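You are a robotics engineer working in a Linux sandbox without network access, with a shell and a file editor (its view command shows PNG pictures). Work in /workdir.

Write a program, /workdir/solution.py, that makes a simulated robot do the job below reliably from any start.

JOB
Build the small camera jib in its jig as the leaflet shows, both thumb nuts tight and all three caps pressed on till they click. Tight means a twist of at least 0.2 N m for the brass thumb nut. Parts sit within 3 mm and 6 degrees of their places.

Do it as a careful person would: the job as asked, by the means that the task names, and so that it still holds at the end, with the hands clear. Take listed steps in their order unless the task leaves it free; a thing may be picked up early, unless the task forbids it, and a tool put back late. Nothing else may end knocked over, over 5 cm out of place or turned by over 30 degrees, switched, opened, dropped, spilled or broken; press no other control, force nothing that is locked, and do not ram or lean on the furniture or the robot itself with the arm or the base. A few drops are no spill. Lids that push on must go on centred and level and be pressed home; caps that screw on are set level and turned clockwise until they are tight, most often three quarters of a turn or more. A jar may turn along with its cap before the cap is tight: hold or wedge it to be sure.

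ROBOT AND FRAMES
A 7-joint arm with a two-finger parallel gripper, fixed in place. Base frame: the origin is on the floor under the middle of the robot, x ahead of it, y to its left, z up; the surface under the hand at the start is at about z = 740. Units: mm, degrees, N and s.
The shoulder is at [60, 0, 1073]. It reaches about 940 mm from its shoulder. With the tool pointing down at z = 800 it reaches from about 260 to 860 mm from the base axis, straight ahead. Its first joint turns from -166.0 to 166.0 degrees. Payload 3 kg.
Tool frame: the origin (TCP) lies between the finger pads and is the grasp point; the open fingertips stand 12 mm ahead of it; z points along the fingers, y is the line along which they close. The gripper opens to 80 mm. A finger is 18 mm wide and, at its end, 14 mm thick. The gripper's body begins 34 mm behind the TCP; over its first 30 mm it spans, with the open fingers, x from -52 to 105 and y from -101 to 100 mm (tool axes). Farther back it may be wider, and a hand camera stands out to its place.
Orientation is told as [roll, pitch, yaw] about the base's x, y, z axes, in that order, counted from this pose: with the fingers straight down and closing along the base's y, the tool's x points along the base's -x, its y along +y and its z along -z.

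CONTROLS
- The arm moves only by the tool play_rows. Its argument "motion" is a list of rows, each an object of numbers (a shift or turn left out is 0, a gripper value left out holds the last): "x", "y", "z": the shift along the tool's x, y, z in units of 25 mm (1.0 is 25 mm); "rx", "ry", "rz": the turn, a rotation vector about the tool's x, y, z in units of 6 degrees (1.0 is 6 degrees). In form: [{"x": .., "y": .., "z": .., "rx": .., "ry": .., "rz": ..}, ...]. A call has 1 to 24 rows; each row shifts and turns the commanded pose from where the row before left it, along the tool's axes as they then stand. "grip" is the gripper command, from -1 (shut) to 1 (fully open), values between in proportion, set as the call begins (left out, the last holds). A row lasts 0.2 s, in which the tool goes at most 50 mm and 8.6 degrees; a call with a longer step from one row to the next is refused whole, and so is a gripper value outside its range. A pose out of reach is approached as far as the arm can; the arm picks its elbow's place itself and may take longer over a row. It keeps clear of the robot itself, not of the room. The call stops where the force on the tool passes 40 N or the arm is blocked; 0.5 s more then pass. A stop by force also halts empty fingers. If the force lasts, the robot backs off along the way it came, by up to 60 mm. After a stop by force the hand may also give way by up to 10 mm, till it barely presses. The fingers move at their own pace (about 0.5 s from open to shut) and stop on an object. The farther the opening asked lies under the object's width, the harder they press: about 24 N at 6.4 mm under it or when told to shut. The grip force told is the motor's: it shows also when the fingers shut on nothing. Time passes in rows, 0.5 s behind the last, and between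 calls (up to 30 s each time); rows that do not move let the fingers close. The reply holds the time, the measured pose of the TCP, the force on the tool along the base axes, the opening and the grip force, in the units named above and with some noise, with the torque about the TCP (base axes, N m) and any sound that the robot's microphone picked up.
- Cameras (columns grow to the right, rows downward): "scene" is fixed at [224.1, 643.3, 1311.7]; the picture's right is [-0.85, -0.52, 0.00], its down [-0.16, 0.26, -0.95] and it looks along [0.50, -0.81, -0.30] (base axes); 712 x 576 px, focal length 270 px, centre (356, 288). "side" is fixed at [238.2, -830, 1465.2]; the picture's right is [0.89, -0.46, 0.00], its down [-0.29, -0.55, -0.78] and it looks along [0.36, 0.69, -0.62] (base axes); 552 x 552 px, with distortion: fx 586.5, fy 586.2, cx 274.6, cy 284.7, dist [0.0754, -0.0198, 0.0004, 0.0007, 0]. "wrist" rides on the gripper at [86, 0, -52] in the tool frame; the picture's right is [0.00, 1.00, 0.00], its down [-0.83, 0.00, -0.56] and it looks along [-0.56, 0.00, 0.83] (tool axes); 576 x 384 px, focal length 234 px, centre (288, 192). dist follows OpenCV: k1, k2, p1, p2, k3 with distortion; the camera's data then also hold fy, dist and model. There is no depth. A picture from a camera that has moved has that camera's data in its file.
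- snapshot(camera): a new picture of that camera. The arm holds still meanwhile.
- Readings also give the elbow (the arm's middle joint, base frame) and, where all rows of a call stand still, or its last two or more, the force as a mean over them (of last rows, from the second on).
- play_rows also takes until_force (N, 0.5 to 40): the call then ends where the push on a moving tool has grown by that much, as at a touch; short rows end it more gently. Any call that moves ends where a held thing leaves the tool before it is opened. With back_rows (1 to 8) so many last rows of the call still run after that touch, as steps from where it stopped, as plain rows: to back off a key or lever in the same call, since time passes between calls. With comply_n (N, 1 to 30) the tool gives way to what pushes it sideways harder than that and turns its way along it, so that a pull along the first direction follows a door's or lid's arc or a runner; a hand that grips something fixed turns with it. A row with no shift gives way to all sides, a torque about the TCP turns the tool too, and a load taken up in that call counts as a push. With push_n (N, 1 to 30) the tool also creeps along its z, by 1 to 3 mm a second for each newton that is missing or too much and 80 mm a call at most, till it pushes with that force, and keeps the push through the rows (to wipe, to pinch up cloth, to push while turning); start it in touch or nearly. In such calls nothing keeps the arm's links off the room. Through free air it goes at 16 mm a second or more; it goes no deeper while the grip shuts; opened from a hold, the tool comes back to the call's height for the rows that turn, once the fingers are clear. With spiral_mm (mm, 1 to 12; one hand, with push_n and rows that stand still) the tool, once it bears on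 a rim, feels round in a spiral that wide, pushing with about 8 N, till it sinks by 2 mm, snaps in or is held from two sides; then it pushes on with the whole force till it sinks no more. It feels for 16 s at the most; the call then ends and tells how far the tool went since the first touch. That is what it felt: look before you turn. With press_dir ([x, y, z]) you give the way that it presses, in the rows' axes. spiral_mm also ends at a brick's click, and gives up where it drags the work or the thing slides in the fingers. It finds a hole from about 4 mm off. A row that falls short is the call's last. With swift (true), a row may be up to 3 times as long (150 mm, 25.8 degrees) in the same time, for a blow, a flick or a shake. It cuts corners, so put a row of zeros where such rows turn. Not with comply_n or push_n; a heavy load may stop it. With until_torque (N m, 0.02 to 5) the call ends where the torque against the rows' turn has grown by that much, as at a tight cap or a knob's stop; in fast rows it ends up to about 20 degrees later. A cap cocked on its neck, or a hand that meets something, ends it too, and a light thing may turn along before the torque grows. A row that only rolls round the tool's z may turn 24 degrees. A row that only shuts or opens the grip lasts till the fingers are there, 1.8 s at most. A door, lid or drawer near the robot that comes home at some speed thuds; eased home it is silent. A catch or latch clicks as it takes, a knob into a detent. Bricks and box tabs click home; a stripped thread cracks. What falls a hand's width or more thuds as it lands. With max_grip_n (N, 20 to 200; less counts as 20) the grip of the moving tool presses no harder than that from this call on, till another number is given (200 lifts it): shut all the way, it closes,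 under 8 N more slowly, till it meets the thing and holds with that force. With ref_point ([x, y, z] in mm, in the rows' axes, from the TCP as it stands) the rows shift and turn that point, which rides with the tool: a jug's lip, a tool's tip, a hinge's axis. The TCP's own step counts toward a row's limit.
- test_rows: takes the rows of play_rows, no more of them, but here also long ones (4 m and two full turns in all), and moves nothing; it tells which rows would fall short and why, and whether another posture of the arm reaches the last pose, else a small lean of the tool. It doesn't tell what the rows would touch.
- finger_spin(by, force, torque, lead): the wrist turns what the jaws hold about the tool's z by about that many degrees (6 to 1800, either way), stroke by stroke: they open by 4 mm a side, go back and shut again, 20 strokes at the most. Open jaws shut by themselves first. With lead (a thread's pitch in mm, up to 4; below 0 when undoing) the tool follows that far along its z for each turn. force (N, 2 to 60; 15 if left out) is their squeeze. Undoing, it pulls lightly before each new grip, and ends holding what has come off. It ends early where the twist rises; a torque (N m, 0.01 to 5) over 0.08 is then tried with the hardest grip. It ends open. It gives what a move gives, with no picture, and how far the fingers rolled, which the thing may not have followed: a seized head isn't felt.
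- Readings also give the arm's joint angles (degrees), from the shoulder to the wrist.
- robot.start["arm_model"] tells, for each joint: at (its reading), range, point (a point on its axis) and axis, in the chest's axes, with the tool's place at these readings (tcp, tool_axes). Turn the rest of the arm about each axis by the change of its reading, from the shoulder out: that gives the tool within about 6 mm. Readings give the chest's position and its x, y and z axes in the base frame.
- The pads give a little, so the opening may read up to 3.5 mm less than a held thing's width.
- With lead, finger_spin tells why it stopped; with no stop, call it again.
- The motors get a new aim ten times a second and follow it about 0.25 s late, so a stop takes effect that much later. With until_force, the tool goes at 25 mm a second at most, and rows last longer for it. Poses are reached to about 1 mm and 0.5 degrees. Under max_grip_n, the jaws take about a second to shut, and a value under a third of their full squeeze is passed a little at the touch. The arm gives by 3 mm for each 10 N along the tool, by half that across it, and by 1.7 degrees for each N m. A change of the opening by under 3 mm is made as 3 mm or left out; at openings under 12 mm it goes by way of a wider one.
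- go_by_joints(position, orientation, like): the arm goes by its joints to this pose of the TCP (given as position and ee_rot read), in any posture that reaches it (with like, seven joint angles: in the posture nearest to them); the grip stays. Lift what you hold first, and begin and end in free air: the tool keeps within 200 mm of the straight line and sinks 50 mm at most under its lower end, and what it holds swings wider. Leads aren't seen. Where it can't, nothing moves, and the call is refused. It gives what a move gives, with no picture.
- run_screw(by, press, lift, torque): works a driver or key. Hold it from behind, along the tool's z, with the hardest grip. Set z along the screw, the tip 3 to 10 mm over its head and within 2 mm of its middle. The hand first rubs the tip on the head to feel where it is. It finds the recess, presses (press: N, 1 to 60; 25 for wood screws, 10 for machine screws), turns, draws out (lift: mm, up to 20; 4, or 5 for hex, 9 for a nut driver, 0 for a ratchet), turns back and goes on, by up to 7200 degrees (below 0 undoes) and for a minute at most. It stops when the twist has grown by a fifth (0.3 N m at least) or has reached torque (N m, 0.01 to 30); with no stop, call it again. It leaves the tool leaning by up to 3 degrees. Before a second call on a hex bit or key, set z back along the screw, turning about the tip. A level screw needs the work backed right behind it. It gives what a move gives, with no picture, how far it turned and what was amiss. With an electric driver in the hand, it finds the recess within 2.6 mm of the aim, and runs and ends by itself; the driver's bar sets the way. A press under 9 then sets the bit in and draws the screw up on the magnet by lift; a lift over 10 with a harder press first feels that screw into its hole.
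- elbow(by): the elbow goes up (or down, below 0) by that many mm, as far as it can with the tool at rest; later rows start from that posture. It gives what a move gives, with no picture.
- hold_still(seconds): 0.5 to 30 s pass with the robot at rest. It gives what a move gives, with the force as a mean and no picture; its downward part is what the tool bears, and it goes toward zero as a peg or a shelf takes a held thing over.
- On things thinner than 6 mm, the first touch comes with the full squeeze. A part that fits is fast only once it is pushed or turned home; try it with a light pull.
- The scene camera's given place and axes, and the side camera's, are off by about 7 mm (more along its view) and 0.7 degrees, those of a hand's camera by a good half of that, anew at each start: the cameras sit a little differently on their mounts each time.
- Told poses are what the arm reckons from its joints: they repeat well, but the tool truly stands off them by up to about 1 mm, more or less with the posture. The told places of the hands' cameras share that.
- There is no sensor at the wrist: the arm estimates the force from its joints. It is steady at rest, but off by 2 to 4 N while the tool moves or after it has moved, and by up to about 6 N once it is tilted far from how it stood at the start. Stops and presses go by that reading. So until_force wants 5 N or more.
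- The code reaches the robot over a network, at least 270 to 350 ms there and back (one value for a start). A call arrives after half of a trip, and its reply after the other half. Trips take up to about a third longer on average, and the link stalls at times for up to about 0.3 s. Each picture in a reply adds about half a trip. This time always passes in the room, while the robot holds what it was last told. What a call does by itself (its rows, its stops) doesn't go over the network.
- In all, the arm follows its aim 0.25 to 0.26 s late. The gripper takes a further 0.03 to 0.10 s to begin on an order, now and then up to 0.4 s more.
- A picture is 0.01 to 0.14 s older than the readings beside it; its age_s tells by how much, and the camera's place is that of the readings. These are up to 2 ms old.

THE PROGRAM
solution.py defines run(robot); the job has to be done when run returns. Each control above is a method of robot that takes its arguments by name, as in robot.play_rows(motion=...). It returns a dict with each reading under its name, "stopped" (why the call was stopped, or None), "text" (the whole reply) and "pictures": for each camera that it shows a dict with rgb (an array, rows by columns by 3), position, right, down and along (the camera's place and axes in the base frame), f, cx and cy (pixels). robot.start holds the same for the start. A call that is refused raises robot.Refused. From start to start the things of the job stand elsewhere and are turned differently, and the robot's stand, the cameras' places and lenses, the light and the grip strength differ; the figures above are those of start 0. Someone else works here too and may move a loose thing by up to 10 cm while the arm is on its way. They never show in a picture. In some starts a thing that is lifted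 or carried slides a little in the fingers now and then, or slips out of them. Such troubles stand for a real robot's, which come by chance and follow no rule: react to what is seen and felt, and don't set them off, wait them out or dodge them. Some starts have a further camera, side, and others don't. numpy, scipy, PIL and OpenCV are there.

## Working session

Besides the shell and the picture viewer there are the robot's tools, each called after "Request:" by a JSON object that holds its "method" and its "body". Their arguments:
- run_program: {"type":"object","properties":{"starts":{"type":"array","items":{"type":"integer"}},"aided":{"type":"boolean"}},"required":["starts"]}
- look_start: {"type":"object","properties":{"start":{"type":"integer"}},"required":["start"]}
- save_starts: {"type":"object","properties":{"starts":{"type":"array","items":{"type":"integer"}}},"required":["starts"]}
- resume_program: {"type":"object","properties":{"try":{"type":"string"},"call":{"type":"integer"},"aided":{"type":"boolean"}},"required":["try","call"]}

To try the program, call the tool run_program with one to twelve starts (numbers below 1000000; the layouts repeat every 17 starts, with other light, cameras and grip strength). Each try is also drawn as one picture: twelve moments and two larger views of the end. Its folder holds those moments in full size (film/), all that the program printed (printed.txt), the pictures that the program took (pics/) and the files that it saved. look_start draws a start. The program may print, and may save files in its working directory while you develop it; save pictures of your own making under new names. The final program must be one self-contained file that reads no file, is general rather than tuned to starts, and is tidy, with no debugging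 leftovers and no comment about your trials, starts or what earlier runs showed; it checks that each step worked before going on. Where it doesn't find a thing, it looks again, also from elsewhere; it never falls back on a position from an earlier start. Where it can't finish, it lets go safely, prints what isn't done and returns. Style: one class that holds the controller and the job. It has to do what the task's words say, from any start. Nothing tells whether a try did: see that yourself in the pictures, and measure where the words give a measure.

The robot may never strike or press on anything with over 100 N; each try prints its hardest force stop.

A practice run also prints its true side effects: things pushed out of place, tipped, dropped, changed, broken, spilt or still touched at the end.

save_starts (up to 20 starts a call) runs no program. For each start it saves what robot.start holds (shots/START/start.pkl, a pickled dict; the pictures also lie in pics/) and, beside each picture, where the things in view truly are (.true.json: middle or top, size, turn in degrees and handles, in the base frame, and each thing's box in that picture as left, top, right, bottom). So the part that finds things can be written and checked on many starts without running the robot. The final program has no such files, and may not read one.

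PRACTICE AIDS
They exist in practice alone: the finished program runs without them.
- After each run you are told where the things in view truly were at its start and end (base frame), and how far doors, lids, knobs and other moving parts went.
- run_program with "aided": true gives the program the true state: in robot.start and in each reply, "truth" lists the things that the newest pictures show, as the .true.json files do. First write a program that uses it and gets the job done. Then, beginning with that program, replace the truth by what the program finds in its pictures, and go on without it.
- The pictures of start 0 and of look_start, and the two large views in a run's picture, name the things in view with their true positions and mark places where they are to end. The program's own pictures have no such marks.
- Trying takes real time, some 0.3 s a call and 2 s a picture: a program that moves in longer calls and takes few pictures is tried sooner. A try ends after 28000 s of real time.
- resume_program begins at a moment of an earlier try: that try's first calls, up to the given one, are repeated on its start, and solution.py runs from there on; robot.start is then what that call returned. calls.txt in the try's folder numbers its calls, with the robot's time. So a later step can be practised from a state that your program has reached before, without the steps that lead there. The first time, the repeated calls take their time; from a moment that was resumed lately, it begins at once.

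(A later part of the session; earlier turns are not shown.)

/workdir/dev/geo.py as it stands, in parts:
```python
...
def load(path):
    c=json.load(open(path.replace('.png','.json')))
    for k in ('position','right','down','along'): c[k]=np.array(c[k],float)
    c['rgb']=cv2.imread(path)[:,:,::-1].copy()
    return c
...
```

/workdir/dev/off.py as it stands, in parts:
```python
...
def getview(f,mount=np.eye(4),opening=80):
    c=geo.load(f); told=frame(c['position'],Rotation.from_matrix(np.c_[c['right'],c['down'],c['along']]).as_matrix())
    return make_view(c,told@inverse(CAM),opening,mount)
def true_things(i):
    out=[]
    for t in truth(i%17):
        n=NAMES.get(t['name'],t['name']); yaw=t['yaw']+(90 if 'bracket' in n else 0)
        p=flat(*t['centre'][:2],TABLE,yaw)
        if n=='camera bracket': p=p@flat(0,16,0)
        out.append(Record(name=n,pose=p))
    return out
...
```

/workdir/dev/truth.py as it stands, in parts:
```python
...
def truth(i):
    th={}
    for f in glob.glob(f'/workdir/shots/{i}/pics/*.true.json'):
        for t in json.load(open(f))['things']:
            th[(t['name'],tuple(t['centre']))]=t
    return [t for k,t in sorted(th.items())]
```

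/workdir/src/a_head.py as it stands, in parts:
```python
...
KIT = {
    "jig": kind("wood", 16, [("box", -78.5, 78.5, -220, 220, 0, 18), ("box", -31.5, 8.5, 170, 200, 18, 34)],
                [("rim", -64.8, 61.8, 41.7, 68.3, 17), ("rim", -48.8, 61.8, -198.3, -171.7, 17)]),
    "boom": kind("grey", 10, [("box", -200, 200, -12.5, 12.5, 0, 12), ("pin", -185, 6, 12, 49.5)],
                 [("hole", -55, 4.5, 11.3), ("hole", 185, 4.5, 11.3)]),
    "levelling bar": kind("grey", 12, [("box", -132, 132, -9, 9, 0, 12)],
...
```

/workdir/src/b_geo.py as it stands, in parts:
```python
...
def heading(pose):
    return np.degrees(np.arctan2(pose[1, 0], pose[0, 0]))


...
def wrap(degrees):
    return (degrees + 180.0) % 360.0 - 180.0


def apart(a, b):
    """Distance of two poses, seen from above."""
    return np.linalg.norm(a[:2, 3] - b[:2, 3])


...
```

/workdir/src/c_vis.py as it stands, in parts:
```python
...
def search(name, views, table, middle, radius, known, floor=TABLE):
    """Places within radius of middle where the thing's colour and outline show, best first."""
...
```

```bash
cd /workdir && cat src/c_vis.py && cat dev/off.py dev/base.py dev/truth.py dev/build.sh
```

```text
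# ---------------------------------------------------------------- seeing

def hues(rgb):
    """Two colour measures: tint hardly changes from sun to shade, warmth does."""
    log = np.log(rgb + 8.0)
    red, blue = log[..., 0] - log[..., 1], log[..., 2] - log[..., 1]
    return 0.86 * red + 0.51 * blue, 0.51 * red - 0.86 * blue


def ramp(value, zero, one):
    return np.clip((value - zero) / (one - zero), 0, 1).astype(np.float32)


def table_hue(views):
    """Tint and warmth of the green table top where the sun is on it."""
    tint = np.concatenate([view.tint[::3, ::3].ravel() for view in views])
    warmth = np.concatenate([view.warmth[::3, ::3].ravel() for view in views])
    green = (tint < -0.07) & (tint > -0.3) & (np.abs(warmth) < 0.35)
    return float(np.median(tint[green])), float(np.percentile(warmth[green], 80))


def likeness(view, colour, table):
    """How much each pixel looks like the colour, from 0 to 1."""
    tint, warmth = view.tint - table[0], view.warmth - table[1]
    if colour == "grey":
        return ramp(tint, 0.05, 0.11) * ramp(warmth, 0.14, 0.06) * ramp(warmth, -0.6, -0.45) * ramp(tint, 0.5, 0.4)
    if colour == "wood":
        return ramp(tint, 0.03, 0.07) * ramp(warmth, -0.04, 0.03) * ramp(warmth, 0.7, 0.55)
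    if colour == "orange":
        return ramp(tint, 0.08, 0.14) * ramp(warmth, 0.18, 0.28) * ramp(warmth - tint, -0.1, 0.0)
    if colour == "red":
        return ramp(tint, 0.24, 0.34) * ramp(tint - warmth, 0.0, 0.1) * ramp(warmth, -0.1, 0.0)
    if colour == "yellow":
        return ramp(warmth, 0.06, 0.15) * ramp(tint - 0.1 * warmth, 0.09, 0.04)
    if colour == "blue":
        return ramp(warmth, -0.33, -0.45)
    return ramp(tint, 0.1, 0.05) * ramp(warmth, 0.12, 0.06) * ramp(warmth, -0.5, -0.4)


def make_view(picture, tool, opening, mount):
    """A wrist picture; mount is how the camera truly sits on its told pose."""
    axes = np.array([picture["right"], picture["down"], picture["along"]], float).T
    told = frame(picture["position"], Rotation.from_matrix(axes).as_matrix())
    rgb = np.asarray(picture["rgb"], np.float32)
    tint, warmth = hues(cv2.GaussianBlur(rgb, (0, 0), 0.9))
    view = Record(told=told, pose=told @ mount, f=picture["f"], rgb=rgb, tint=tint, warmth=warmth, tool=tool,
                  centre=np.array([picture["cx"], picture["cy"]]) - 0.5)
    fingers = covered(view, [carry(tool, corners(box)) for box in finger_boxes(opening)])
    spare = 25 if np.allclose(mount, np.eye(4)) else 7
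    view.clear = 1 - cv2.dilate(fingers, np.ones((spare, spare), np.uint8))
    return view


def project(view, points):
    """Pixels of the points, and the points in the camera's frame."""
    local = carry(inverse(view.pose), points)
    return view.centre + view.f * local[..., :2] / np.maximum(local[..., 2:], 1.0), local


def covered(view, clouds):
    """Mask of the pixels that the hulls of the point clouds cover."""
    mask = np.zeros(view.rgb.shape[:2], np.uint8)
    for cloud in clouds:
        pixels, local = project(view, cloud)
        pixels = pixels[local[:, 2] > 20]
        if len(pixels) > 2:
            cv2.fillConvexPoly(mask, cv2.convexHull(pixels.round().astype(np.int32)), 1)
    return mask


def sample(image, pixels):
    return cv2.remap(image, pixels.astype(np.float32), None, cv2.INTER_LINEAR)


def plan_view(views, colour, table, grid, known):
    """Evidence on a level grid: for the colour, for bare table, for the place being seen, and brightness."""
    total = np.zeros(grid.shape[:2] + (4,), np.float32)
    seen = np.zeros(grid.shape[:2], np.float32)
    for view in views:
        free = view.clear * (1 - covered(view, [carry(t.pose, s) for t in known for s in SKINS[t.name]]))
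        layers = np.dstack([likeness(view, colour, table), likeness(view, "table", table),
                            np.ones_like(view.tint), np.log(view.rgb.mean(2) + 8)]) * free[..., None]
        pixels, local = project(view, grid)
        found = sample(layers, pixels) * (local[..., 2:] > 30)
        total += found * (250 / np.linalg.norm(local, axis=2, keepdims=True)) ** 6
        seen = np.maximum(seen, found[..., 2])
    total /= total[..., 2:3] + 1e-9
    return total[..., 0], total[..., 1], seen.astype(np.float32), total[..., 3]


def stencils(name, yaw, cell):
    """Masks of a thing's inside, of the band about it and of its wider surroundings."""
    half = (15, LEAFLET.width / 2) if name == "leaflet" else KIT[name].half
    reach = int((np.hypot(*half) + 22) / cell)
    x, y = np.mgrid[-reach:reach + 1, -reach:reach + 1] * cell
    cos, sin = np.cos(np.radians(yaw)), np.sin(np.radians(yaw))
    along, across = cos * x + sin * y, cos * y - sin * x
    if name != "leaflet" and KIT[name].round:
        outside = np.hypot(x, y) - half[0]
    else:
        beyond = np.abs(along) - half[0], np.abs(across) - half[1]
        stretch = 1 + 1.5 * (name in ("boom", "levelling bar"))
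        outside = np.maximum(np.where(beyond[0] > 0, beyond[0] / stretch, beyond[0]), beyond[1])
    width = 16 if name in ("jig", "leaflet") else 7
    inside, wide = ramp(outside, 0.5 * cell, -0.5 * cell), (outside > 3) & (outside < 20)
    band = ramp(outside, 0.0, cell) * (outside < width)
    if name == "leaflet":
        band, wide = band * (along < 0), wide * (along < 0)
    return [(mask / mask.sum()).astype(np.float32) for mask in (inside, band, wide)]


def search(name, views, table, middle, radius, known, floor=TABLE):
    """Places within radius of middle where the thing's colour and outline show, best first."""
    leaflet = name == "leaflet"
    shape = kind("grey", 4, [("box", -15, 15, 0, LEAFLET.width / 2, 0, 0)]) if leaflet else KIT[name]
    cell = 4.0 if leaflet or name == "jig" else 1.5 if shape.round else 2.5
    span = int((radius + max(shape.half) + 20) / cell)
    x, y = np.mgrid[-span:span + 1, -span:span + 1] * cell
    grid = np.dstack([middle[0] + x, middle[1] + y, np.full(x.shape, floor + shape.level)])
    colour, bare, seen, light = plan_view(views, shape.colour, table, grid, known)

    def mean(layer, stencil):
        return cv2.filter2D(layer, -1, stencil, borderType=cv2.BORDER_CONSTANT)

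    def rate(yaw):
        inside, band, wide = stencils(name, yaw, cell)
        fill = mean(colour * seen + 0.35 * (1 - seen), inside)
        spill = mean(colour * seen + 0.1 * (1 - seen), band)
        setting = ramp(mean(bare * seen + 0.3 * (1 - seen), wide), 0.1, 0.3) if floor == TABLE else 1
        return (fill - spill) * setting * (np.hypot(x, y) < radius)

    step = min(6.0, np.degrees(2.2 * min(shape.half) / 2 / max(shape.half)))
    yaws = [0.0] if shape.round else np.arange(-45, 45, step) if leaflet else np.arange(-90, 90, step)
    rates = np.array([rate(yaw) for yaw in yaws])
    best, found = rates.max(0), []
    while len(found) < (8 if shape.round else 1) and best.max() > 0.4:
        at = np.unravel_index(best.argmax(), best.shape)
        yaw = yaws[rates[:, at[0], at[1]].argmax()]
        if not shape.round:
            fine = yaw + np.linspace(-0.6, 0.6, 7) * step
            rates = np.array([rate(one) for one in fine])
            index, *at = np.unravel_index(rates.argmax(), rates.shape)
            yaw, at, best = fine[index], tuple(at), rates[index]
        found.append(Record(name=name, pose=flat(*grid[at][:2], floor, yaw), score=float(best[at])))
        best = best * (np.hypot(x - x[at], y - y[at]) > 1.5 * shape.half[0])
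    return found


def edge_points(view, things, others=()):
    """The things' edges that the view can show: points, pixels, normals in the picture."""
    eye = view.pose[:3, 3]
    points, ways = [], []
    for thing in things:
        own, way = edges(thing.name, carry(inverse(thing.pose), eye))
        points.append(carry(thing.pose, own))
        ways.append(way @ thing.pose[:3, :3].T)
    points, ways = np.vstack(points), np.vstack(ways)
    pixels, local = project(view, points)
    run = project(view, points + ways)[0] - pixels
    keep = (local[:, 2] > 25) & (pixels > 4).all(1) & (pixels < np.array(view.rgb.shape[1::-1]) - 5).all(1)
    keep &= np.linalg.norm(run, axis=1) > 0.12
    keep[keep] = view.clear[pixels[keep, 1].astype(int), pixels[keep, 0].astype(int)] > 0
    for thing in [*things, *others]:
        if thing.name in KIT and keep.any():
            back = inverse(thing.pose)
            keep[keep] = ~hidden(thing.name, carry(back, points[keep]), carry(back, eye))
    run = run[keep] / np.linalg.norm(run[keep], axis=1, keepdims=True)
    return points[keep], pixels[keep], np.c_[run[:, 1], -run[:, 0]]


def edge_profiles(view, pixels, normals, reach):
    """Across each edge point, in quarter pixels: offsets, the colour's slope, and how like an edge that is."""
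    offsets = np.arange(-reach - 3, reach + 3.01, 0.25)
    across = pixels[:, None] + offsets[:, None] * normals[:, None]
    along = np.c_[-normals[:, 1], normals[:, 0]][:, None]
    colour = sum(sample(view.rgb, across + k * along) for k in (-1.2, 0, 1.2)) / 3
    slope = 4 * np.linalg.norm(gaussian_filter1d(colour, 2.8, axis=1, order=1), axis=2)
    tint, warmth = (4 * np.abs(gaussian_filter1d(hue, 4.0, axis=1, order=1)) for hue in hues(colour))
    contrast = np.maximum(slope - 1.0, 0) / (0.06 * colour.mean(2) + 2.0)
    strength = contrast / (1 + contrast) * (0.55 + 0.45 * ramp(tint / 0.035 + warmth / 0.15, 0.3, 1))
    return offsets, slope, strength


def nearest_edges(view, pixels, normals, reach):
    """Offsets to the best edge within reach of each point, and its strength (0 for none)."""
    offsets, slope, strength = edge_profiles(view, pixels, normals, reach)
    peak = (slope >= np.roll(slope, 1, 1)) & (slope > np.roll(slope, -1, 1)) & (np.abs(offsets) <= reach)
    rows, at = np.arange(len(pixels)), (peak * strength * np.exp(-(offsets / reach) ** 2)).argmax(1)
    left, top, right = slope[rows, at - 1], slope[rows, at], slope[rows, (at + 1) % len(offsets)]
    shift = np.clip(0.125 * (left - right) / np.minimum(left - 2 * top + right, -1e-6), -0.25, 0.25)
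    return offsets[at] + shift, (peak * strength)[rows, at]


def slopes(view, points, normals, pivot):
    """Pixels across the edges per mm and degree that the points move in pivot's frame."""
    local = project(view, points)[1]
    pull = np.c_[normals, -(normals * local[:, :2]).sum(1) / local[:, 2]] * (view.f / local[:, 2:])
    pull = pull @ view.pose[:3, :3].T @ pivot[:3, :3]
    return np.c_[pull, np.radians(np.cross(carry(inverse(pivot), points), pull))]


def nudge(change):
    return frame(change[:3], Rotation.from_rotvec(change[3:], degrees=True).as_matrix())


def moved(things, motion):
    return [Record(name=thing.name, pose=motion @ thing.pose) for thing in things]


def fit(view, things, pivot, spread, hunt=(0,) * 6, others=(), focus=np.inf):
    """Moves the things as one until their edges lie on the picture's.

    spread is how far they may be off along and about pivot's axes, hunt how far to try
    them out first; edges farther than focus from the pivot count less. Gives the motion
    (base frame), its six values, and the share of the edges that was found.
    """
    change = np.zeros(6)
    points, pixels, normals = edge_points(view, things, others)
    if len(points) < 12:
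        return Record(motion=np.eye(4), change=change, share=0.0)
    if any(hunt):
        rate = slopes(view, points, normals, pivot)
        speed = np.sqrt((rate ** 2).mean(0))
        axes = [np.linspace(-far, far, 2 * min(7, int(np.ceil(far * speed[i] / 0.9))) + 1) for i, far in enumerate(hunt)]
        tries = np.array(list(itertools.product(*axes)))
        some = slice(None, None, 1 + len(points) // 300)
        shifts = rate[some] @ tries.T
        offsets, _, strength = edge_profiles(view, pixels[some], normals[some], int(min(40, np.abs(shifts).max())))
        index = np.clip(((shifts - offsets[0]) * 4).round().astype(int), 0, len(offsets) - 1)
        doubt = 0.01 * ((tries / np.maximum(hunt, 1e-9)) ** 2).sum(1)
        change = tries[(np.take_along_axis(strength, index, 1).mean(0) - doubt).argmax()]
    for reach in (3.0, 2.0, 1.5, 1.5):
        motion = pivot @ nudge(change) @ inverse(pivot)
        points, pixels, normals = edge_points(view, moved(things, motion), others)
        if len(points) < 12:
            return Record(motion=np.eye(4), change=change, share=0.0)
        miss, strength = nearest_edges(view, pixels, normals, reach)
        rate = slopes(view, points, normals, frame(carry(motion, pivot[:3, 3]), pivot[:3, :3]))
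        near = 1 / (1 + (np.linalg.norm(points - pivot[:3, 3], axis=1) / focus) ** 2)
        prior, step = np.diag(1 / np.maximum(spread, 1e-3) ** 2), np.zeros(6)
        for _ in range(4):
            weight = 2 * near * strength / (1 + ((miss - rate @ step) / (0.3 * reach)) ** 2)
            step = np.linalg.solve(rate.T * weight @ rate + prior, rate.T * weight @ miss - prior @ change)
        change = change + step
    good = (strength > 0.15) & (np.abs(miss - rate @ step) < 0.9)
    return Record(motion=pivot @ nudge(change) @ inverse(pivot), change=change, share=float(near @ good / near.sum()))


def calibrate(views, jig, zoom=1e-4):
    """The camera's true seat on the hand and the jig's pose, from views of the jig from several sides."""
    own, pose, size = np.zeros(6), jig.pose, 13 + 3 * len(views)
    spread = np.r_[3, 3, 5, 0.5, 0.5, 0.5, 50, 50, 2, 0.05, 0.05, 10, zoom, [0.25] * (size - 13)]
    scale = 0.0
    for far in (12, 6, 3, 1.5, 0):
        matrix, vector, shares = np.diag(spread ** -2.0), np.zeros(size), []
        vector[:6] = -own
        vector[8:11] = TABLE - pose[2, 3], -np.degrees(pose[2, 1]), np.degrees(pose[2, 0])
        vector[12] = -scale
        vector /= spread ** 2
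        for i, view in enumerate(views):
            view.pose = view.told @ nudge(own)
            view.f = 233.7 * (1 + scale)
            jig = Record(name="jig", pose=pose)
            alone = fit(view, [jig], pose, (8, 8, 8, 1, 1, 2), (far, far, 0.75 * far, 0, 0, far / 8))
            shares.append(alone.share)
            if alone.share < 0.55:
                continue
            points, pixels, normals = edge_points(view, moved([jig], alone.motion))
            miss, strength = nearest_edges(view, pixels, normals, 1.5)
            weight = 0.5 * strength / (1 + (miss / 0.5) ** 2)
            points = carry(inverse(alone.motion), points)
            miss = miss + ((pixels - project(view, points)[0]) * normals).sum(1)
            rate = np.zeros((len(points), size))
            rate[:, :6] = -slopes(view, points, normals, view.pose)
            rate[:, 6:12] = slopes(view, points, normals, pose)
            rate[:, 12] = ((pixels - view.centre) * normals).sum(1)
            rate[:, 13 + 3 * i:16 + 3 * i] = rate[:, 6:9]
            matrix += rate.T * weight @ rate
            vector += rate.T * weight @ miss
        step = np.linalg.solve(matrix, vector)
        own, pose, scale = own + step[:6], pose @ nudge(step[6:12]), scale + step[12]
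    return nudge(own), pose, own, step[13:], scale, shares, np.sqrt(np.diag(np.linalg.inv(matrix)))
import sys,glob,time; sys.path[:0]=['/workdir/dev','/workdir']
import geo; from truth import truth
from solution import *
CAM=frame([86,0,-52],np.array([[0,1,0],[-0.8265,0,-0.563],[-0.563,0,0.8265]]).T)
NAMES={'jib boom':'boom','leveling bar':'levelling bar','brass thumb nut':'thumb nut'}
def getview(f,mount=np.eye(4),opening=80):
    c=geo.load(f); told=frame(c['position'],Rotation.from_matrix(np.c_[c['right'],c['down'],c['along']]).as_matrix())
    return make_view(c,told@inverse(CAM),opening,mount)
def true_things(i):
    out=[]
    for t in truth(i%17):
        n=NAMES.get(t['name'],t['name']); yaw=t['yaw']+(90 if 'bracket' in n else 0)
        p=flat(*t['centre'][:2],TABLE,yaw)
        if n=='camera bracket': p=p@flat(0,16,0)
        out.append(Record(name=n,pose=p))
    return out
def overlay(view,things,others=(),S=2):
    a=cv2.resize((255*(view.rgb/255.)**.7).astype('u1'),None,fx=S,fy=S,interpolation=cv2.INTER_CUBIC)[:,:,::-1].copy()
    if things:
        for p in edge_points(view,things,others)[1]: cv2.circle(a,tuple(np.round((p+.5)*S-.5).astype(int)),1 if S>2 else 0,(0,0,255),-1)
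    return a
import numpy as np, cv2
from scipy.spatial.transform import Rotation as Rot
R0=np.diag([-1.,1.,-1.])
def ori(r=0,p=0,y=0): return Rot.from_euler('xyz',[r,p,y],degrees=True).as_matrix()@R0
class B:
    def __init__(s,robot):
        s.r=robot; s.last=robot.start; s.sync()
    def sync(s):
        s.p=np.array(s.last['position'],float); s.R=ori(*s.last['ee_rot'])
    def rows(s,p,R,step=45,turn=8):
        p=np.array(p,float); rv=Rot.from_matrix(s.R.T@R).as_rotvec()
        n=max(1,int(np.ceil(max(np.linalg.norm(p-s.p)/step,np.degrees(np.linalg.norm(rv))/turn))))
        out=[];Rc=s.R
        for i in range(n):
            d=Rc.T@((p-s.p)/n)/25; w=np.degrees(rv)/n/6
            out.append(dict(x=d[0],y=d[1],z=d[2],rx=w[0],ry=w[1],rz=w[2])); Rc=Rc@Rot.from_rotvec(rv/n).as_matrix()
        return out
    def go(s,p,R,step=45,turn=8,still=0,**k):
        rows=s.rows(p,R,step,turn)+[{'x':0}]*still
        for i in range(0,len(rows),24):
            s.last=s.r.play_rows(motion=rows[i:i+24],**k)
            if s.last['stopped']: break
        e=np.array(s.last['position'])-p; er=np.degrees(Rot.from_matrix(ori(*s.last['ee_rot'])@R.T).as_rotvec())
        s.p=np.array(p,float); s.R=R
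        if s.last['stopped'] or np.linalg.norm(e)>4: s.sync()
        print('go',np.round(p,1),'err',e.round(1),er.round(1),s.last['stopped'],s.last['ft_force'],s.last['joint angles'],s.last['time_s'])
        return s.last
    def camto(s,c,R,**k):
        return s.go(np.array(c)-R@np.array([86,0,-52.]),R,**k)
    def look(s,target,R,dist,drop=0,**k):
        a=R@np.array([-0.563,0,0.8265]); d=R@np.array([-0.8265,0,-0.563])
        s.camto(np.array(target)-a*dist+d*drop,R,**k); return s.snap()
    def snap(s,cam='wrist'):
        return s.r.snapshot(camera=cam)['pictures'][cam]
import json,glob,numpy as np
def truth(i):
    th={}
    for f in glob.glob(f'/workdir/shots/{i}/pics/*.true.json'):
        for t in json.load(open(f))['things']:
            th[(t['name'],tuple(t['centre']))]=t
    return [t for k,t in sorted(th.items())]
#!/bin/sh
cd /workdir && cat src/[a-z]_*.py > solution.py
```

View /workdir/start0/pics/000_scene.png

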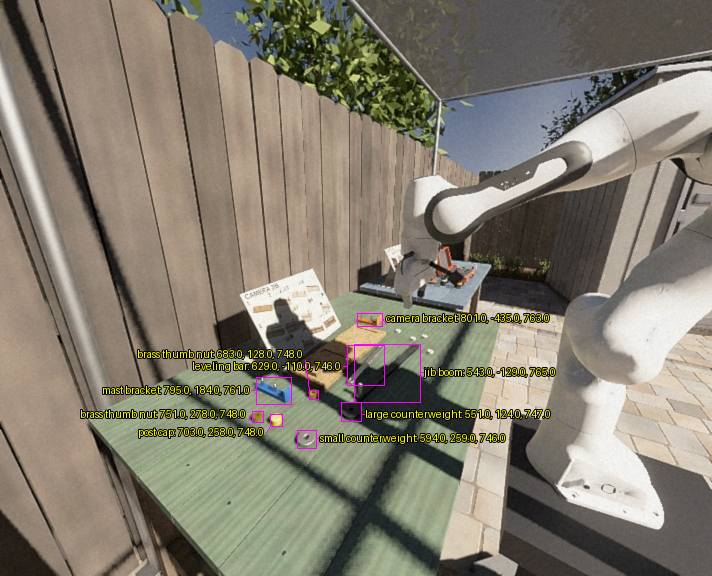

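View /workdir/start0/pics/000_side.png

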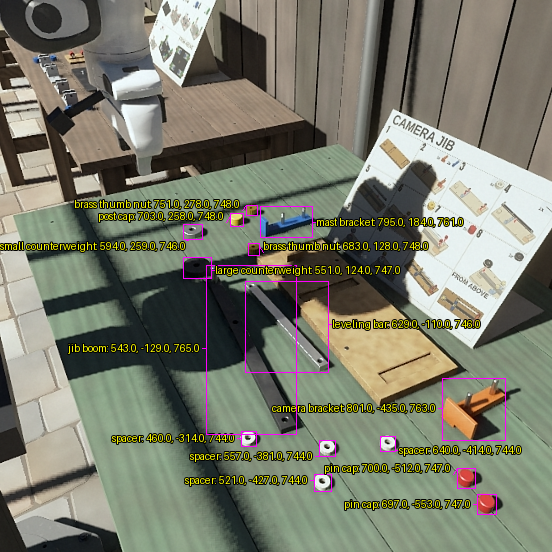

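```bash
cd /workdir && cat /tmp/t1.py; ls runs/006_start1/pics runs/005_start0/pics runs/003_start0/pics; cat shots/0/pics/000_side.true.json | head -c 3500; cat dev/mont.py dev/geo.py
```

```text
import sys; sys.path.insert(0,'/workdir/dev')
from off import *
import pickle
np.set_printoptions(precision=2,suppress=True,linewidth=200)
res={}
for i in range(1,10):
    fs=sorted(glob.glob(f'/workdir/runs/006_start{i}/pics/*wrist.png'))[1:]
    V=[getview(f) for f in fs]; tb=table_hue(V[:6]); t=time.time()
    jig=search('jig',V[:6],tb,(650,-100),400,[])[0]; t1=time.time()
    print(i,jig.pose[:2,3],round(heading(jig.pose),1),round(jig.score,2))
    for zoom in (0.03,1e-5):
        mount,pose,own,per,sc,sh,sd=calibrate(V[6:]+[V[4]],jig,zoom); t2=time.time()
        print('   ',pose[:3,3],round(heading(pose),2),own,np.abs(per).max().round(2),round(sc*100,2),np.array(sh))
    res[i]=(mount,pose,tb)
print(sd[:13])
pickle.dump(res,open('/tmp/cal.pkl','wb'))
runs/003_start0/pics:
000_scene.json
000_scene.png
000_side.json
000_side.png
000_wrist.json
000_wrist.png
002_wrist.json
002_wrist.png
004_wrist.json
004_wrist.png
007_wrist.json
007_wrist.png
009_wrist.json
009_wrist.png
012_wrist.json
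012_wrist.png
014_wrist.json
014_wrist.png
016_wrist.json
016_wrist.png
019_wrist.json
019_wrist.png
021_wrist.json
021_wrist.png
023_wrist.json
023_wrist.png
026_wrist.json
026_wrist.png
028_wrist.json
028_wrist.png
030_wrist.json
030_wrist.png
033_wrist.json
033_wrist.png

runs/005_start0/pics:
000_scene.json
000_scene.png
000_side.json
000_side.png
000_wrist.json
000_wrist.png
002_side.json
002_side.png
005_side.json
005_side.png
008_scene.json
008_scene.png
010_scene.json
010_scene.png
014_wrist.json
014_wrist.png
016_wrist.json
016_wrist.png
018_wrist.json
018_wrist.png
021_wrist.json
021_wrist.png
024_wrist.json
024_wrist.png
026_wrist.json
026_wrist.png
029_wrist.json
029_wrist.png
032_wrist.json
032_wrist.png
034_wrist.json
034_wrist.png
037_wrist.json
037_wrist.png
039_wrist.json
039_wrist.png
042_wrist.json
042_wrist.png
044_wrist.json
044_wrist.png
047_wrist.json
047_wrist.png
049_wrist.json
049_wrist.png
052_wrist.json
052_wrist.png
054_wrist.json
054_wrist.png
057_wrist.json
057_wrist.png
059_wrist.json
059_wrist.png
062_wrist.json
062_wrist.png
064_wrist.json
064_wrist.png
067_wrist.json
067_wrist.png
069_wrist.json
069_wrist.png
072_wrist.json
072_wrist.png
074_wrist.json
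074_wrist.png
077_wrist.json
077_wrist.png
079_wrist.json
079_wrist.png
082_wrist.json
082_wrist.png
084_wrist.json
084_wrist.png
086_wrist.json
086_wrist.png
089_wrist.json
089_wrist.png
091_wrist.json
091_wrist.png
094_wrist.json
094_wrist.png
096_wrist.json
096_wrist.png
098_wrist.json
098_wrist.png

runs/006_start1/pics:
000_scene.json
000_scene.png
000_side.json
000_side.png
000_wrist.json
000_wrist.png
002_wrist.json
002_wrist.png
004_wrist.json
004_wrist.png
007_wrist.json
007_wrist.png
010_wrist.json
010_wrist.png
012_wrist.json
012_wrist.png
015_wrist.json
015_wrist.png
017_wrist.json
017_wrist.png
020_wrist.json
020_wrist.png
022_wrist.json
022_wrist.png
025_wrist.json
025_wrist.png
027_wrist.json
027_wrist.png
{"time_s": 0.0, "things": [{"name": "mast bracket", "centre": [795.0, 184.0, 761.0], "size": [25.0, 124.0, 42.0], "yaw": -88.0, "tilt": 0, "foot_top_z": [740.0, 782.0], "box": [260, 206, 312, 237]}, {"name": "camera bracket", "centre": [801.0, -435.0, 763.0], "size": [57.0, 108.0, 45.0], "yaw": -87.0, "tilt": 0, "foot_top_z": [740.0, 785.0], "box": [442, 378, 505, 440]}, {"name": "spacer", "centre": [460.0, -314.0, 744.0], "size": [22.0, 22.0, 8.0], "yaw": -64.0, "tilt": 0, "foot_top_z": [740.0, 748.0], "box": [241, 431, 256, 446]}, {"name": "spacer", "centre": [521.0, -427.0, 744.0], "size": [22.0, 22.0, 8.0], "yaw": -110.0, "tilt": 0, "foot_top_z": [740.0, 748.0], "box": [314, 474, 331, 491]}, {"name": "spacer", "centre": [557.0, -381.0, 744.0], "size": [22.0, 22.0, 8.0], "yaw": -95.0, "tilt": 0, "foot_top_z": [740.0, 748.0], "box": [319, 440, 335, 456]}, {"name": "spacer", "centre": [640.0, -414.0, 744.0], "size": [22.0, 22.0, 8.0], "yaw": -101.0, "tilt": 0, "foot_top_z": [740.0, 748.0], "box": [380, 436, 395, 451]}, {"name": "jib boom", "centre": [543.0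, -129.0, 765.0], "size": [400.0, 25.0, 50.0], "yaw": -96.0, "tilt": 0, "foot_top_z": [740.0, 789.0], "box": [206, 265, 296, 434]}, {"name": "leveling bar", "centre": [629.0, -110.0, 746.0], "size": [264.0, 18.0, 12.0], "yaw": -87.0, "tilt": 0, "foot_top_z": [740.0, 752.0], "box": [245, 281, 328, 372]}, {"name": "large counterweight", "centre": [551.0, 124.0, 747.0], "size": [56.0, 56.0, 14.0], "yaw": -94.0, "tilt": 0, "foot_top_z": [740.0, 754.0], "box": [183, 257, 211, 278]}, {"name": "small counterweight", "centre": [594.0, 259.0, 746.0], "size": [44.0, 44.0, 12.0], "yaw": -59.0, "tilt": 0, "foot_top_z": [740.0, 752.0], "box": [183, 224, 202, 239]}, {"name": "brass thumb nut", "centre": [683.0, 128.0, 748.0], "size": [26.0, 26.0, 16.0], "yaw": -122.0, "tilt": 0, "foot_top_z": [740.0, 756.0], "box": [248, 243, 259, 255]}, {"name": "pin cap", "centre": [697.0, -553.0, 747.0], "size": [20.0, 20.0, 15.0], "yaw": -111.0, "tilt": 0, "foot_top_z": [740.0, 755.0], "box": [477, 494, 496, 514]}, {"name": "brass thumb nut", "centre": [751.0, 278.0, 748.0], "size": [26.0, 26.0, 16.0], "yaw": -114.0, "tilt": 0, "foot_top_z": [740.0, 756.0], "box": [246, 205, 257, 215]}, {"name": "pin cap", "centre": [700.0, -512.0, 747.0], "size": [20.0, 20.0, 15.0], "yaw": -103.0, "tilt": 0, "foot_top_z": [740.0, 755.0], "box": [457, 468, 475, 488]}, {"name": "post cap", "centre": [703.0, 258.0, 748.0], "size": [28.0, 28.0, 17.0], "yaw": -93.0, "tilt": 0, "foot_top_z": [740.0, 757.0], "box": [230, 213, 243, 226]}]}import sys,cv2,numpy as np
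out,cols,scale=sys.argv[1],int(sys.argv[2]),float(sys.argv[3]); fs=sys.argv[4:]
rot=False
if fs[0]=='rot': rot=True; fs=fs[1:]
ims=[]
for f in fs:
    a=cv2.imread(f)
    if rot: a=a[::-1,::-1].copy()
    a=cv2.resize(a,None,fx=scale,fy=scale,interpolation=cv2.INTER_CUBIC if scale>1 else cv2.INTER_AREA)
    cv2.putText(a,f.split('/')[-1][:-4],(3,12),0,0.45,(0,0,255),1); ims.append(a)
h=max(a.shape[0] for a in ims); w=max(a.shape[1] for a in ims)
ims=[cv2.copyMakeBorder(a,0,h-a.shape[0],0,w-a.shape[1],0) for a in ims]
while len(ims)%cols: ims.append(ims[0]*0)
cv2.imwrite(out,np.vstack([np.hstack(ims[i:i+cols]) for i in range(0,len(ims),cols)]))
import numpy as np, json, cv2
def load(path):
    c=json.load(open(path.replace('.png','.json')))
    for k in ('position','right','down','along'): c[k]=np.array(c[k],float)
    c['rgb']=cv2.imread(path)[:,:,::-1].copy()
    return c
def ray(c,u,v):
    x,y=(u-c['cx'])/c['f'],(v-c['cy'])/c.get('fy',c['f'])
    if c.get('dist') is not None:
        p=cv2.undistortPoints(np.array([[[x,y]]],float),np.eye(3),np.array(c['dist'],float))[0,0]; x,y=p
    return c['along']+x*c['right']+y*c['down']
def onz(c,u,v,z):
    d=ray(c,u,v); return c['position']+d*(z-c['position'][2])/d[2]
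def proj(c,P):
    P=np.asarray(P,float)-c['position']
    z=P@c['along']
    return np.stack([c['cx']+c['f']*(P@c['right'])/z, c['cy']+c.get('fy',c['f'])*(P@c['down'])/z],-1)
def tri(obs):
    A=np.zeros((3,3));b=np.zeros(3)
    for c,u,v in obs:
        d=ray(c,u,v);d/=np.linalg.norm(d);M=np.eye(3)-np.outer(d,d);A+=M;b+=M@c['position']
    return np.linalg.solve(A,b)
```

```bash
cd /workdir && python3 dev/mont.py /tmp/m1.png 3 0.9 rot runs/006_start7/pics/{002,004,007,010,012,015,017,020,022}_wrist.png; python3 - <<'E'
import sys; sys.path.insert(0,'dev')
from truth import truth
for i in (0,1,4,7):
    print(i,[(t['name'],t['centre'],t['size'],t['yaw']) for t in truth(i) if t['name'] not in ('spacer','pin cap')][:30])
E
ls runs/006_start7 runs/006_start7/film; cat runs/006_start7/calls.txt | head -20
```

```text
0 [('brass thumb nut', [683.0, 128.0, 748.0], [26.0, 26.0, 16.0], -122.0), ('brass thumb nut', [751.0, 278.0, 748.0], [26.0, 26.0, 16.0], -114.0), ('camera bracket', [801.0, -435.0, 763.0], [57.0, 108.0, 45.0], -87.0), ('jib boom', [543.0, -129.0, 765.0], [400.0, 25.0, 50.0], -96.0), ('large counterweight', [551.0, 124.0, 747.0], [56.0, 56.0, 14.0], -94.0), ('leveling bar', [629.0, -110.0, 746.0], [264.0, 18.0, 12.0], -87.0), ('mast bracket', [795.0, 184.0, 761.0], [25.0, 124.0, 42.0], -88.0), ('post cap', [703.0, 258.0, 748.0], [28.0, 28.0, 17.0], -93.0), ('small counterweight', [594.0, 259.0, 746.0], [44.0, 44.0, 12.0], -59.0)]
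1 [('brass thumb nut', [691.0, 134.0, 748.0], [26.0, 26.0, 16.0], -99.0), ('brass thumb nut', [861.0, 260.0, 748.0], [26.0, 26.0, 16.0], -127.0), ('camera bracket', [760.0, -402.0, 763.0], [57.0, 108.0, 45.0], -98.0), ('jib boom', [534.0, -194.0, 765.0], [400.0, 25.0, 50.0], -90.0), ('large counterweight', [570.0, 133.0, 747.0], [56.0, 56.0, 14.0], -55.0), ('leveling bar', [634.0, -53.0, 746.0], [264.0, 18.0, 12.0], -78.0), ('mast bracket', [838.0, 164.0, 761.0], [25.0, 124.0, 42.0], -82.0), ('post cap', [743.0, 223.0, 748.0], [28.0, 28.0, 17.0], -109.0), ('small counterweight', [538.0, 257.0, 746.0], [44.0, 44.0, 12.0], -84.0)]
4 [('brass thumb nut', [738.0, 269.0, 748.0], [26.0, 26.0, 16.0], -112.0), ('brass thumb nut', [793.0, 248.0, 748.0], [26.0, 26.0, 16.0], -96.0), ('camera bracket', [888.0, -312.0, 763.0], [57.0, 108.0, 45.0], -107.0), ('jib boom', [521.0, -147.0, 765.0], [400.0, 25.0, 50.0], -98.0), ('large counterweight', [587.0, 145.0, 747.0], [56.0, 56.0, 14.0], -110.0), ('leveling bar', [608.0, -65.0, 746.0], [264.0, 18.0, 12.0], -97.0), ('mast bracket', [768.0, 141.0, 761.0], [25.0, 124.0, 42.0], -116.0), ('post cap', [662.0, 224.0, 748.0], [28.0, 28.0, 17.0], -110.0), ('small counterweight', [508.0, 105.0, 746.0], [44.0, 44.0, 12.0], -83.0)]
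7 [('brass thumb nut', [796.0, 263.0, 748.0], [26.0, 26.0, 16.0], -117.0), ('brass thumb nut', [847.0, 204.0, 748.0], [26.0, 26.0, 16.0], -100.0), ('camera bracket', [807.0, -448.0, 763.0], [57.0, 108.0, 45.0], -58.0), ('jib boom', [561.0, -120.0, 765.0], [400.0, 25.0, 50.0], -92.0), ('large counterweight', [604.0, 157.0, 747.0], [56.0, 56.0, 14.0], -85.0), ('leveling bar', [653.0, -113.0, 746.0], [264.0, 18.0, 12.0], -87.0), ('mast bracket', [758.0, 118.0, 761.0], [25.0, 124.0, 42.0], -96.0), ('post cap', [622.0, 237.0, 748.0], [28.0, 28.0, 17.0], -107.0), ('small counterweight', [652.0, 305.0, 746.0], [44.0, 44.0, 12.0], -116.0)]
runs/006_start7:
calls.txt
film
film.png
pics
printed.txt
solution.py

runs/006_start7/film:
00_0s.png
01_5s.png
02_5s.png
03_11s.png
04_11s.png
05_17s.png
06_17s.png
07_25s.png
08_25s.png
09_33s.png
10_33s.png
11_36s.png
1 2.2 s play_rows
2 2.6 s snapshot
3 5.2 s play_rows
4 5.6 s snapshot
5 8.3 s play_rows
6 8.7 s snapshot
7 10.9 s play_rows
8 11.3 s snapshot
9 14.0 s play_rows
10 14.4 s snapshot
11 17.2 s play_rows
12 17.6 s snapshot
13 20.8 s play_rows
14 21.1 s snapshot
15 24.8 s play_rows
16 25.2 s snapshot
17 28.9 s play_rows
18 29.3 s snapshot
19 32.9 s play_rows
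20 33.3 s snapshot[ WARN:0@0.022] global loadsave.cpp:275 findDecoder imread_('runs/006_start7/pics/004_wrist.png'): can't open/read file: check file path/integrity
Traceback (most recent call last):
  File "/workdir/dev/mont.py", line 8, in <module>
    if rot: a=a[::-1,::-1].copy()
              ~^^^^^^^^^^^
TypeError: 'NoneType' object is not subscriptable
```

View /tmp/m1.png

```text
The path /tmp/m1.png does not exist. Please provide a valid path.
```

```bash
cd /workdir && python3 dev/mont.py /tmp/m1.png 3 0.9 rot $(ls runs/006_start7/pics/*wrist.png | tail -n +2 | head -9)
```

```text
(no output)
```

View /tmp/m1.png

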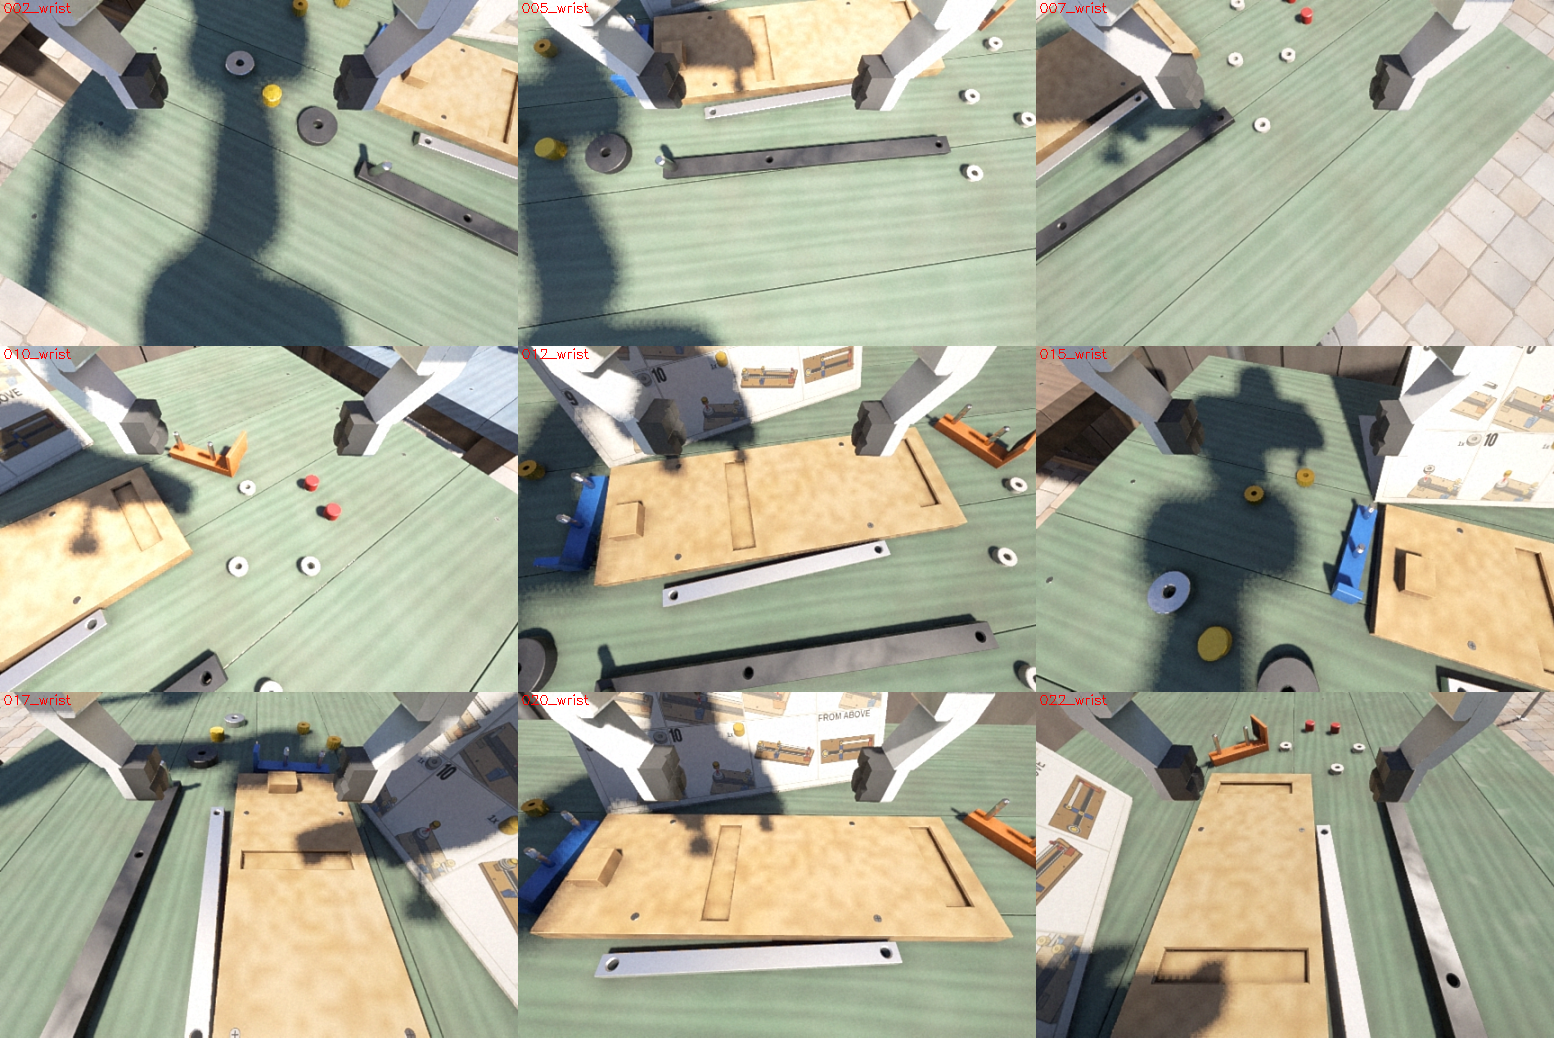

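```bash
cd /workdir && cat > /tmp/t2.py <<'E'
import sys; sys.path.insert(0,'/workdir/dev')
from off import *
import pickle
np.set_printoptions(precision=1,suppress=True,linewidth=200)
cal=pickle.load(open('/tmp/cal.pkl','rb'))
for i in map(int,sys.argv[1:]):
    mount,jp,tb=cal[i]
    fs=sorted(glob.glob(f'/workdir/runs/006_start{i}/pics/*wrist.png'))[1:]
    V=[getview(f,mount) for f in fs]
    T=true_things(i); known=[Record(name='jig',pose=jp)]
    t0=time.time()
    lf=search('leaflet',V,tb,(900,-100),250,known)
    print(i,'leaflet',[(l.pose[:2,3],round(heading(l.pose),1),round(l.score,2)) for l in lf],round(time.time()-t0,1))
    for name in KIT:
        if name=='jig': continue
        t0=time.time()
        found=search(name,V,tb,(660,-130),500,known)
        s=''
        for f in found:
            t=min(T,key=lambda t:apart(t.pose,f.pose)); d=apart(t.pose,f.pose)
            if d<15: s+=f' [{f.score:.2f} {"OK" if t.name==name else t.name} {d:.1f}'+(f' {wrap(heading(f.pose)-heading(t.pose)):.1f}' if not KIT[name].round else '')+']'
            else: s+=f' [{f.score:.2f} ?{f.pose[:2,3]}]'
        print('  ',name,round(time.time()-t0,1),s)
E
python3 /tmp/t2.py 1 4 7
```

```text
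1 leaflet [(array([ 860., -184.]), np.float64(-1.2), 0.75)] 0.4
   boom 2.2  [0.80 OK 1.8 0.0]
   levelling bar 1.6  [0.79 OK 2.2 0.0]
   mast bracket 1.4  [0.58 OK 5.7 0.4]
   camera bracket 1.3  [0.45 ?[ 717.5 -382.5]]
   large counterweight 0.6  [0.81 OK 1.8] [0.70 small counterweight 3.0] [0.47 ?[ 535.5 -365.5]] [0.47 ?[273.  153.5]]
   small counterweight 0.7  [0.82 OK 1.0] [0.56 ?[ 535.5 -371.5]] [0.50 ?[276.  147.5]] [0.45 ?[ 660. -160.]] [0.42 ?[612.   57.5]] [0.42 ?[ 237.  -257.5]] [0.40 large counterweight 7.5] [0.40 ?[535.5 -34. ]]
   post cap 0.6  [0.81 thumb nut 1.0] [0.64 thumb nut 4.5] [0.56 OK 6.8]
   thumb nut 0.6  [0.68 OK 1.0] [0.61 OK 6.2] [0.53 post cap 8.2] [0.46 OK 13.4] [0.41 post cap 11.5]
   pin cap 0.6  [0.66 OK 6.5] [0.62 OK 6.5] [0.53 OK 9.6] [0.50 OK 8.9]
   spacer 0.6  [0.89 OK 0.0] [0.83 OK 1.1] [0.80 OK 0.5] [0.75 OK 0.5] [0.58 ?[ 658.5 -173.5]] [0.57 ?[609.   72.5]] [0.48 ?[ 913.5 -433. ]] [0.46 ?[ 243.  -236.5]]
4 leaflet [(array([904., -28.]), np.float64(3.1), 0.79)] 0.4
   boom 2.3  [0.75 OK 1.1 179.7]
   levelling bar 1.6  [0.80 OK 0.5 179.7]
   mast bracket 1.4  [0.60 OK 1.6 0.8]
   camera bracket 1.3  [0.47 OK 10.0 -5.8]
   large counterweight 0.6  [0.74 small counterweight 2.2] [0.71 OK 1.1] [0.49 ?[265.5 149. ]] [0.47 ?[ 495.  -317.5]]
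   small counterweight 0.7  [0.71 OK 1.1] [0.56 ?[ 495.  -323.5]] [0.53 ?[273.  144.5]] [0.46 ?[ 597. -175.]] [0.44 ?[621.  47.]] [0.42 ?[544.5  32. ]] [0.42 ?[ 235.5 -257.5]] [0.40 ?[ 507. -238.]]
   post cap 0.6  [0.69 thumb nut 2.1] [0.67 OK 1.8] [0.62 thumb nut 5.2]
   thumb nut 0.6  [0.58 post cap 5.1] [0.56 OK 4.7] [0.56 OK 5.7]
   pin cap 0.6  [0.61 OK 7.4] [0.58 OK 8.6] [0.57 OK 4.7]
   spacer 0.6  [0.81 OK 1.1] [0.77 OK 1.6] [0.73 OK 1.1] [0.72 OK 2.2] [0.56 ?[ 591.  -188.5]] [0.53 ?[622.5  63.5]] [0.47 ?[ 661.5 -119.5]] [0.46 ?[ 492. -337.]]
7 leaflet [(array([ 900., -100.]), np.float64(14.3), 0.86)] 0.4
   boom 2.2  [0.86 OK 2.7 179.3]
   levelling bar 1.6  [0.75 OK 0.7 -0.4]
   mast bracket 1.4  [0.60 OK 2.1 0.0]
   camera bracket 1.4  [0.44 OK 12.7 6.4]
   large counterweight 0.6  [0.81 OK 1.1] [0.62 small counterweight 3.2] [0.43 ?[ 553.5 -292. ]] [0.41 ?[ 664.5 -217. ]] [0.40 ?[654.  -7.]]
   small counterweight 0.7  [0.90 OK 1.0] [0.52 ?[ 553.5 -298. ]] [0.48 ?[ 661.5 -223. ]] [0.46 ?[649.5  -2.5]] [0.42 ?[ 237.  -257.5]] [0.42 large counterweight 8.5] [0.41 ?[264. 158.]] [0.41 ?[568.5  57.5]]
   post cap 0.6  [0.84 thumb nut 2.5] [0.73 OK 1.1] [0.61 thumb nut 4.0]
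   thumb nut 0.6  [0.72 OK 2.5] [0.58 post cap 3.6] [0.54 OK 6.1]
   pin cap 0.6  [0.68 OK 4.0] [0.66 OK 3.8]
   spacer 0.6  [0.88 OK 1.0] [0.86 OK 1.0] [0.83 OK 2.2] [0.79 OK 1.1] [0.61 ?[ 658.5 -236.5]] [0.55 ?[648.   12.5]] [0.47 ?[ 243.  -233.5]] [0.46 ?[ 765. -355.]]
```

```bash
cd /workdir && ls shots/1/pics; python3 - <<'E'
import json,glob
for i in (0,1,4,7):
    for f in glob.glob(f'/workdir/shots/{i}/pics/*.true.json'):
        print(i,f[-20:],[t['name'] for t in json.load(open(f))['things'] if 'leaf' in t['name'] or 'jig' in t['name']])
E
python3 dev/mont.py /tmp/m1.png 2 1.4 runs/006_start1/pics/000_scene.png runs/006_start1/pics/000_side.png $(ls runs/006_start1/pics/*wrist.png | sed -n '8p;10p')
```

```text
000_scene.json
000_scene.png
000_scene.true.json
000_side.json
000_side.png
000_side.true.json
000_wrist.json
000_wrist.png
000_wrist.true.json
0 /000_wrist.true.json []
0 s/000_side.true.json []
0 /000_scene.true.json []
1 /000_wrist.true.json []
1 s/000_side.true.json []
1 /000_scene.true.json []
4 /000_wrist.true.json []
4 s/000_side.true.json []
4 /000_scene.true.json []
7 /000_wrist.true.json []
7 s/000_side.true.json []
7 /000_scene.true.json []
```

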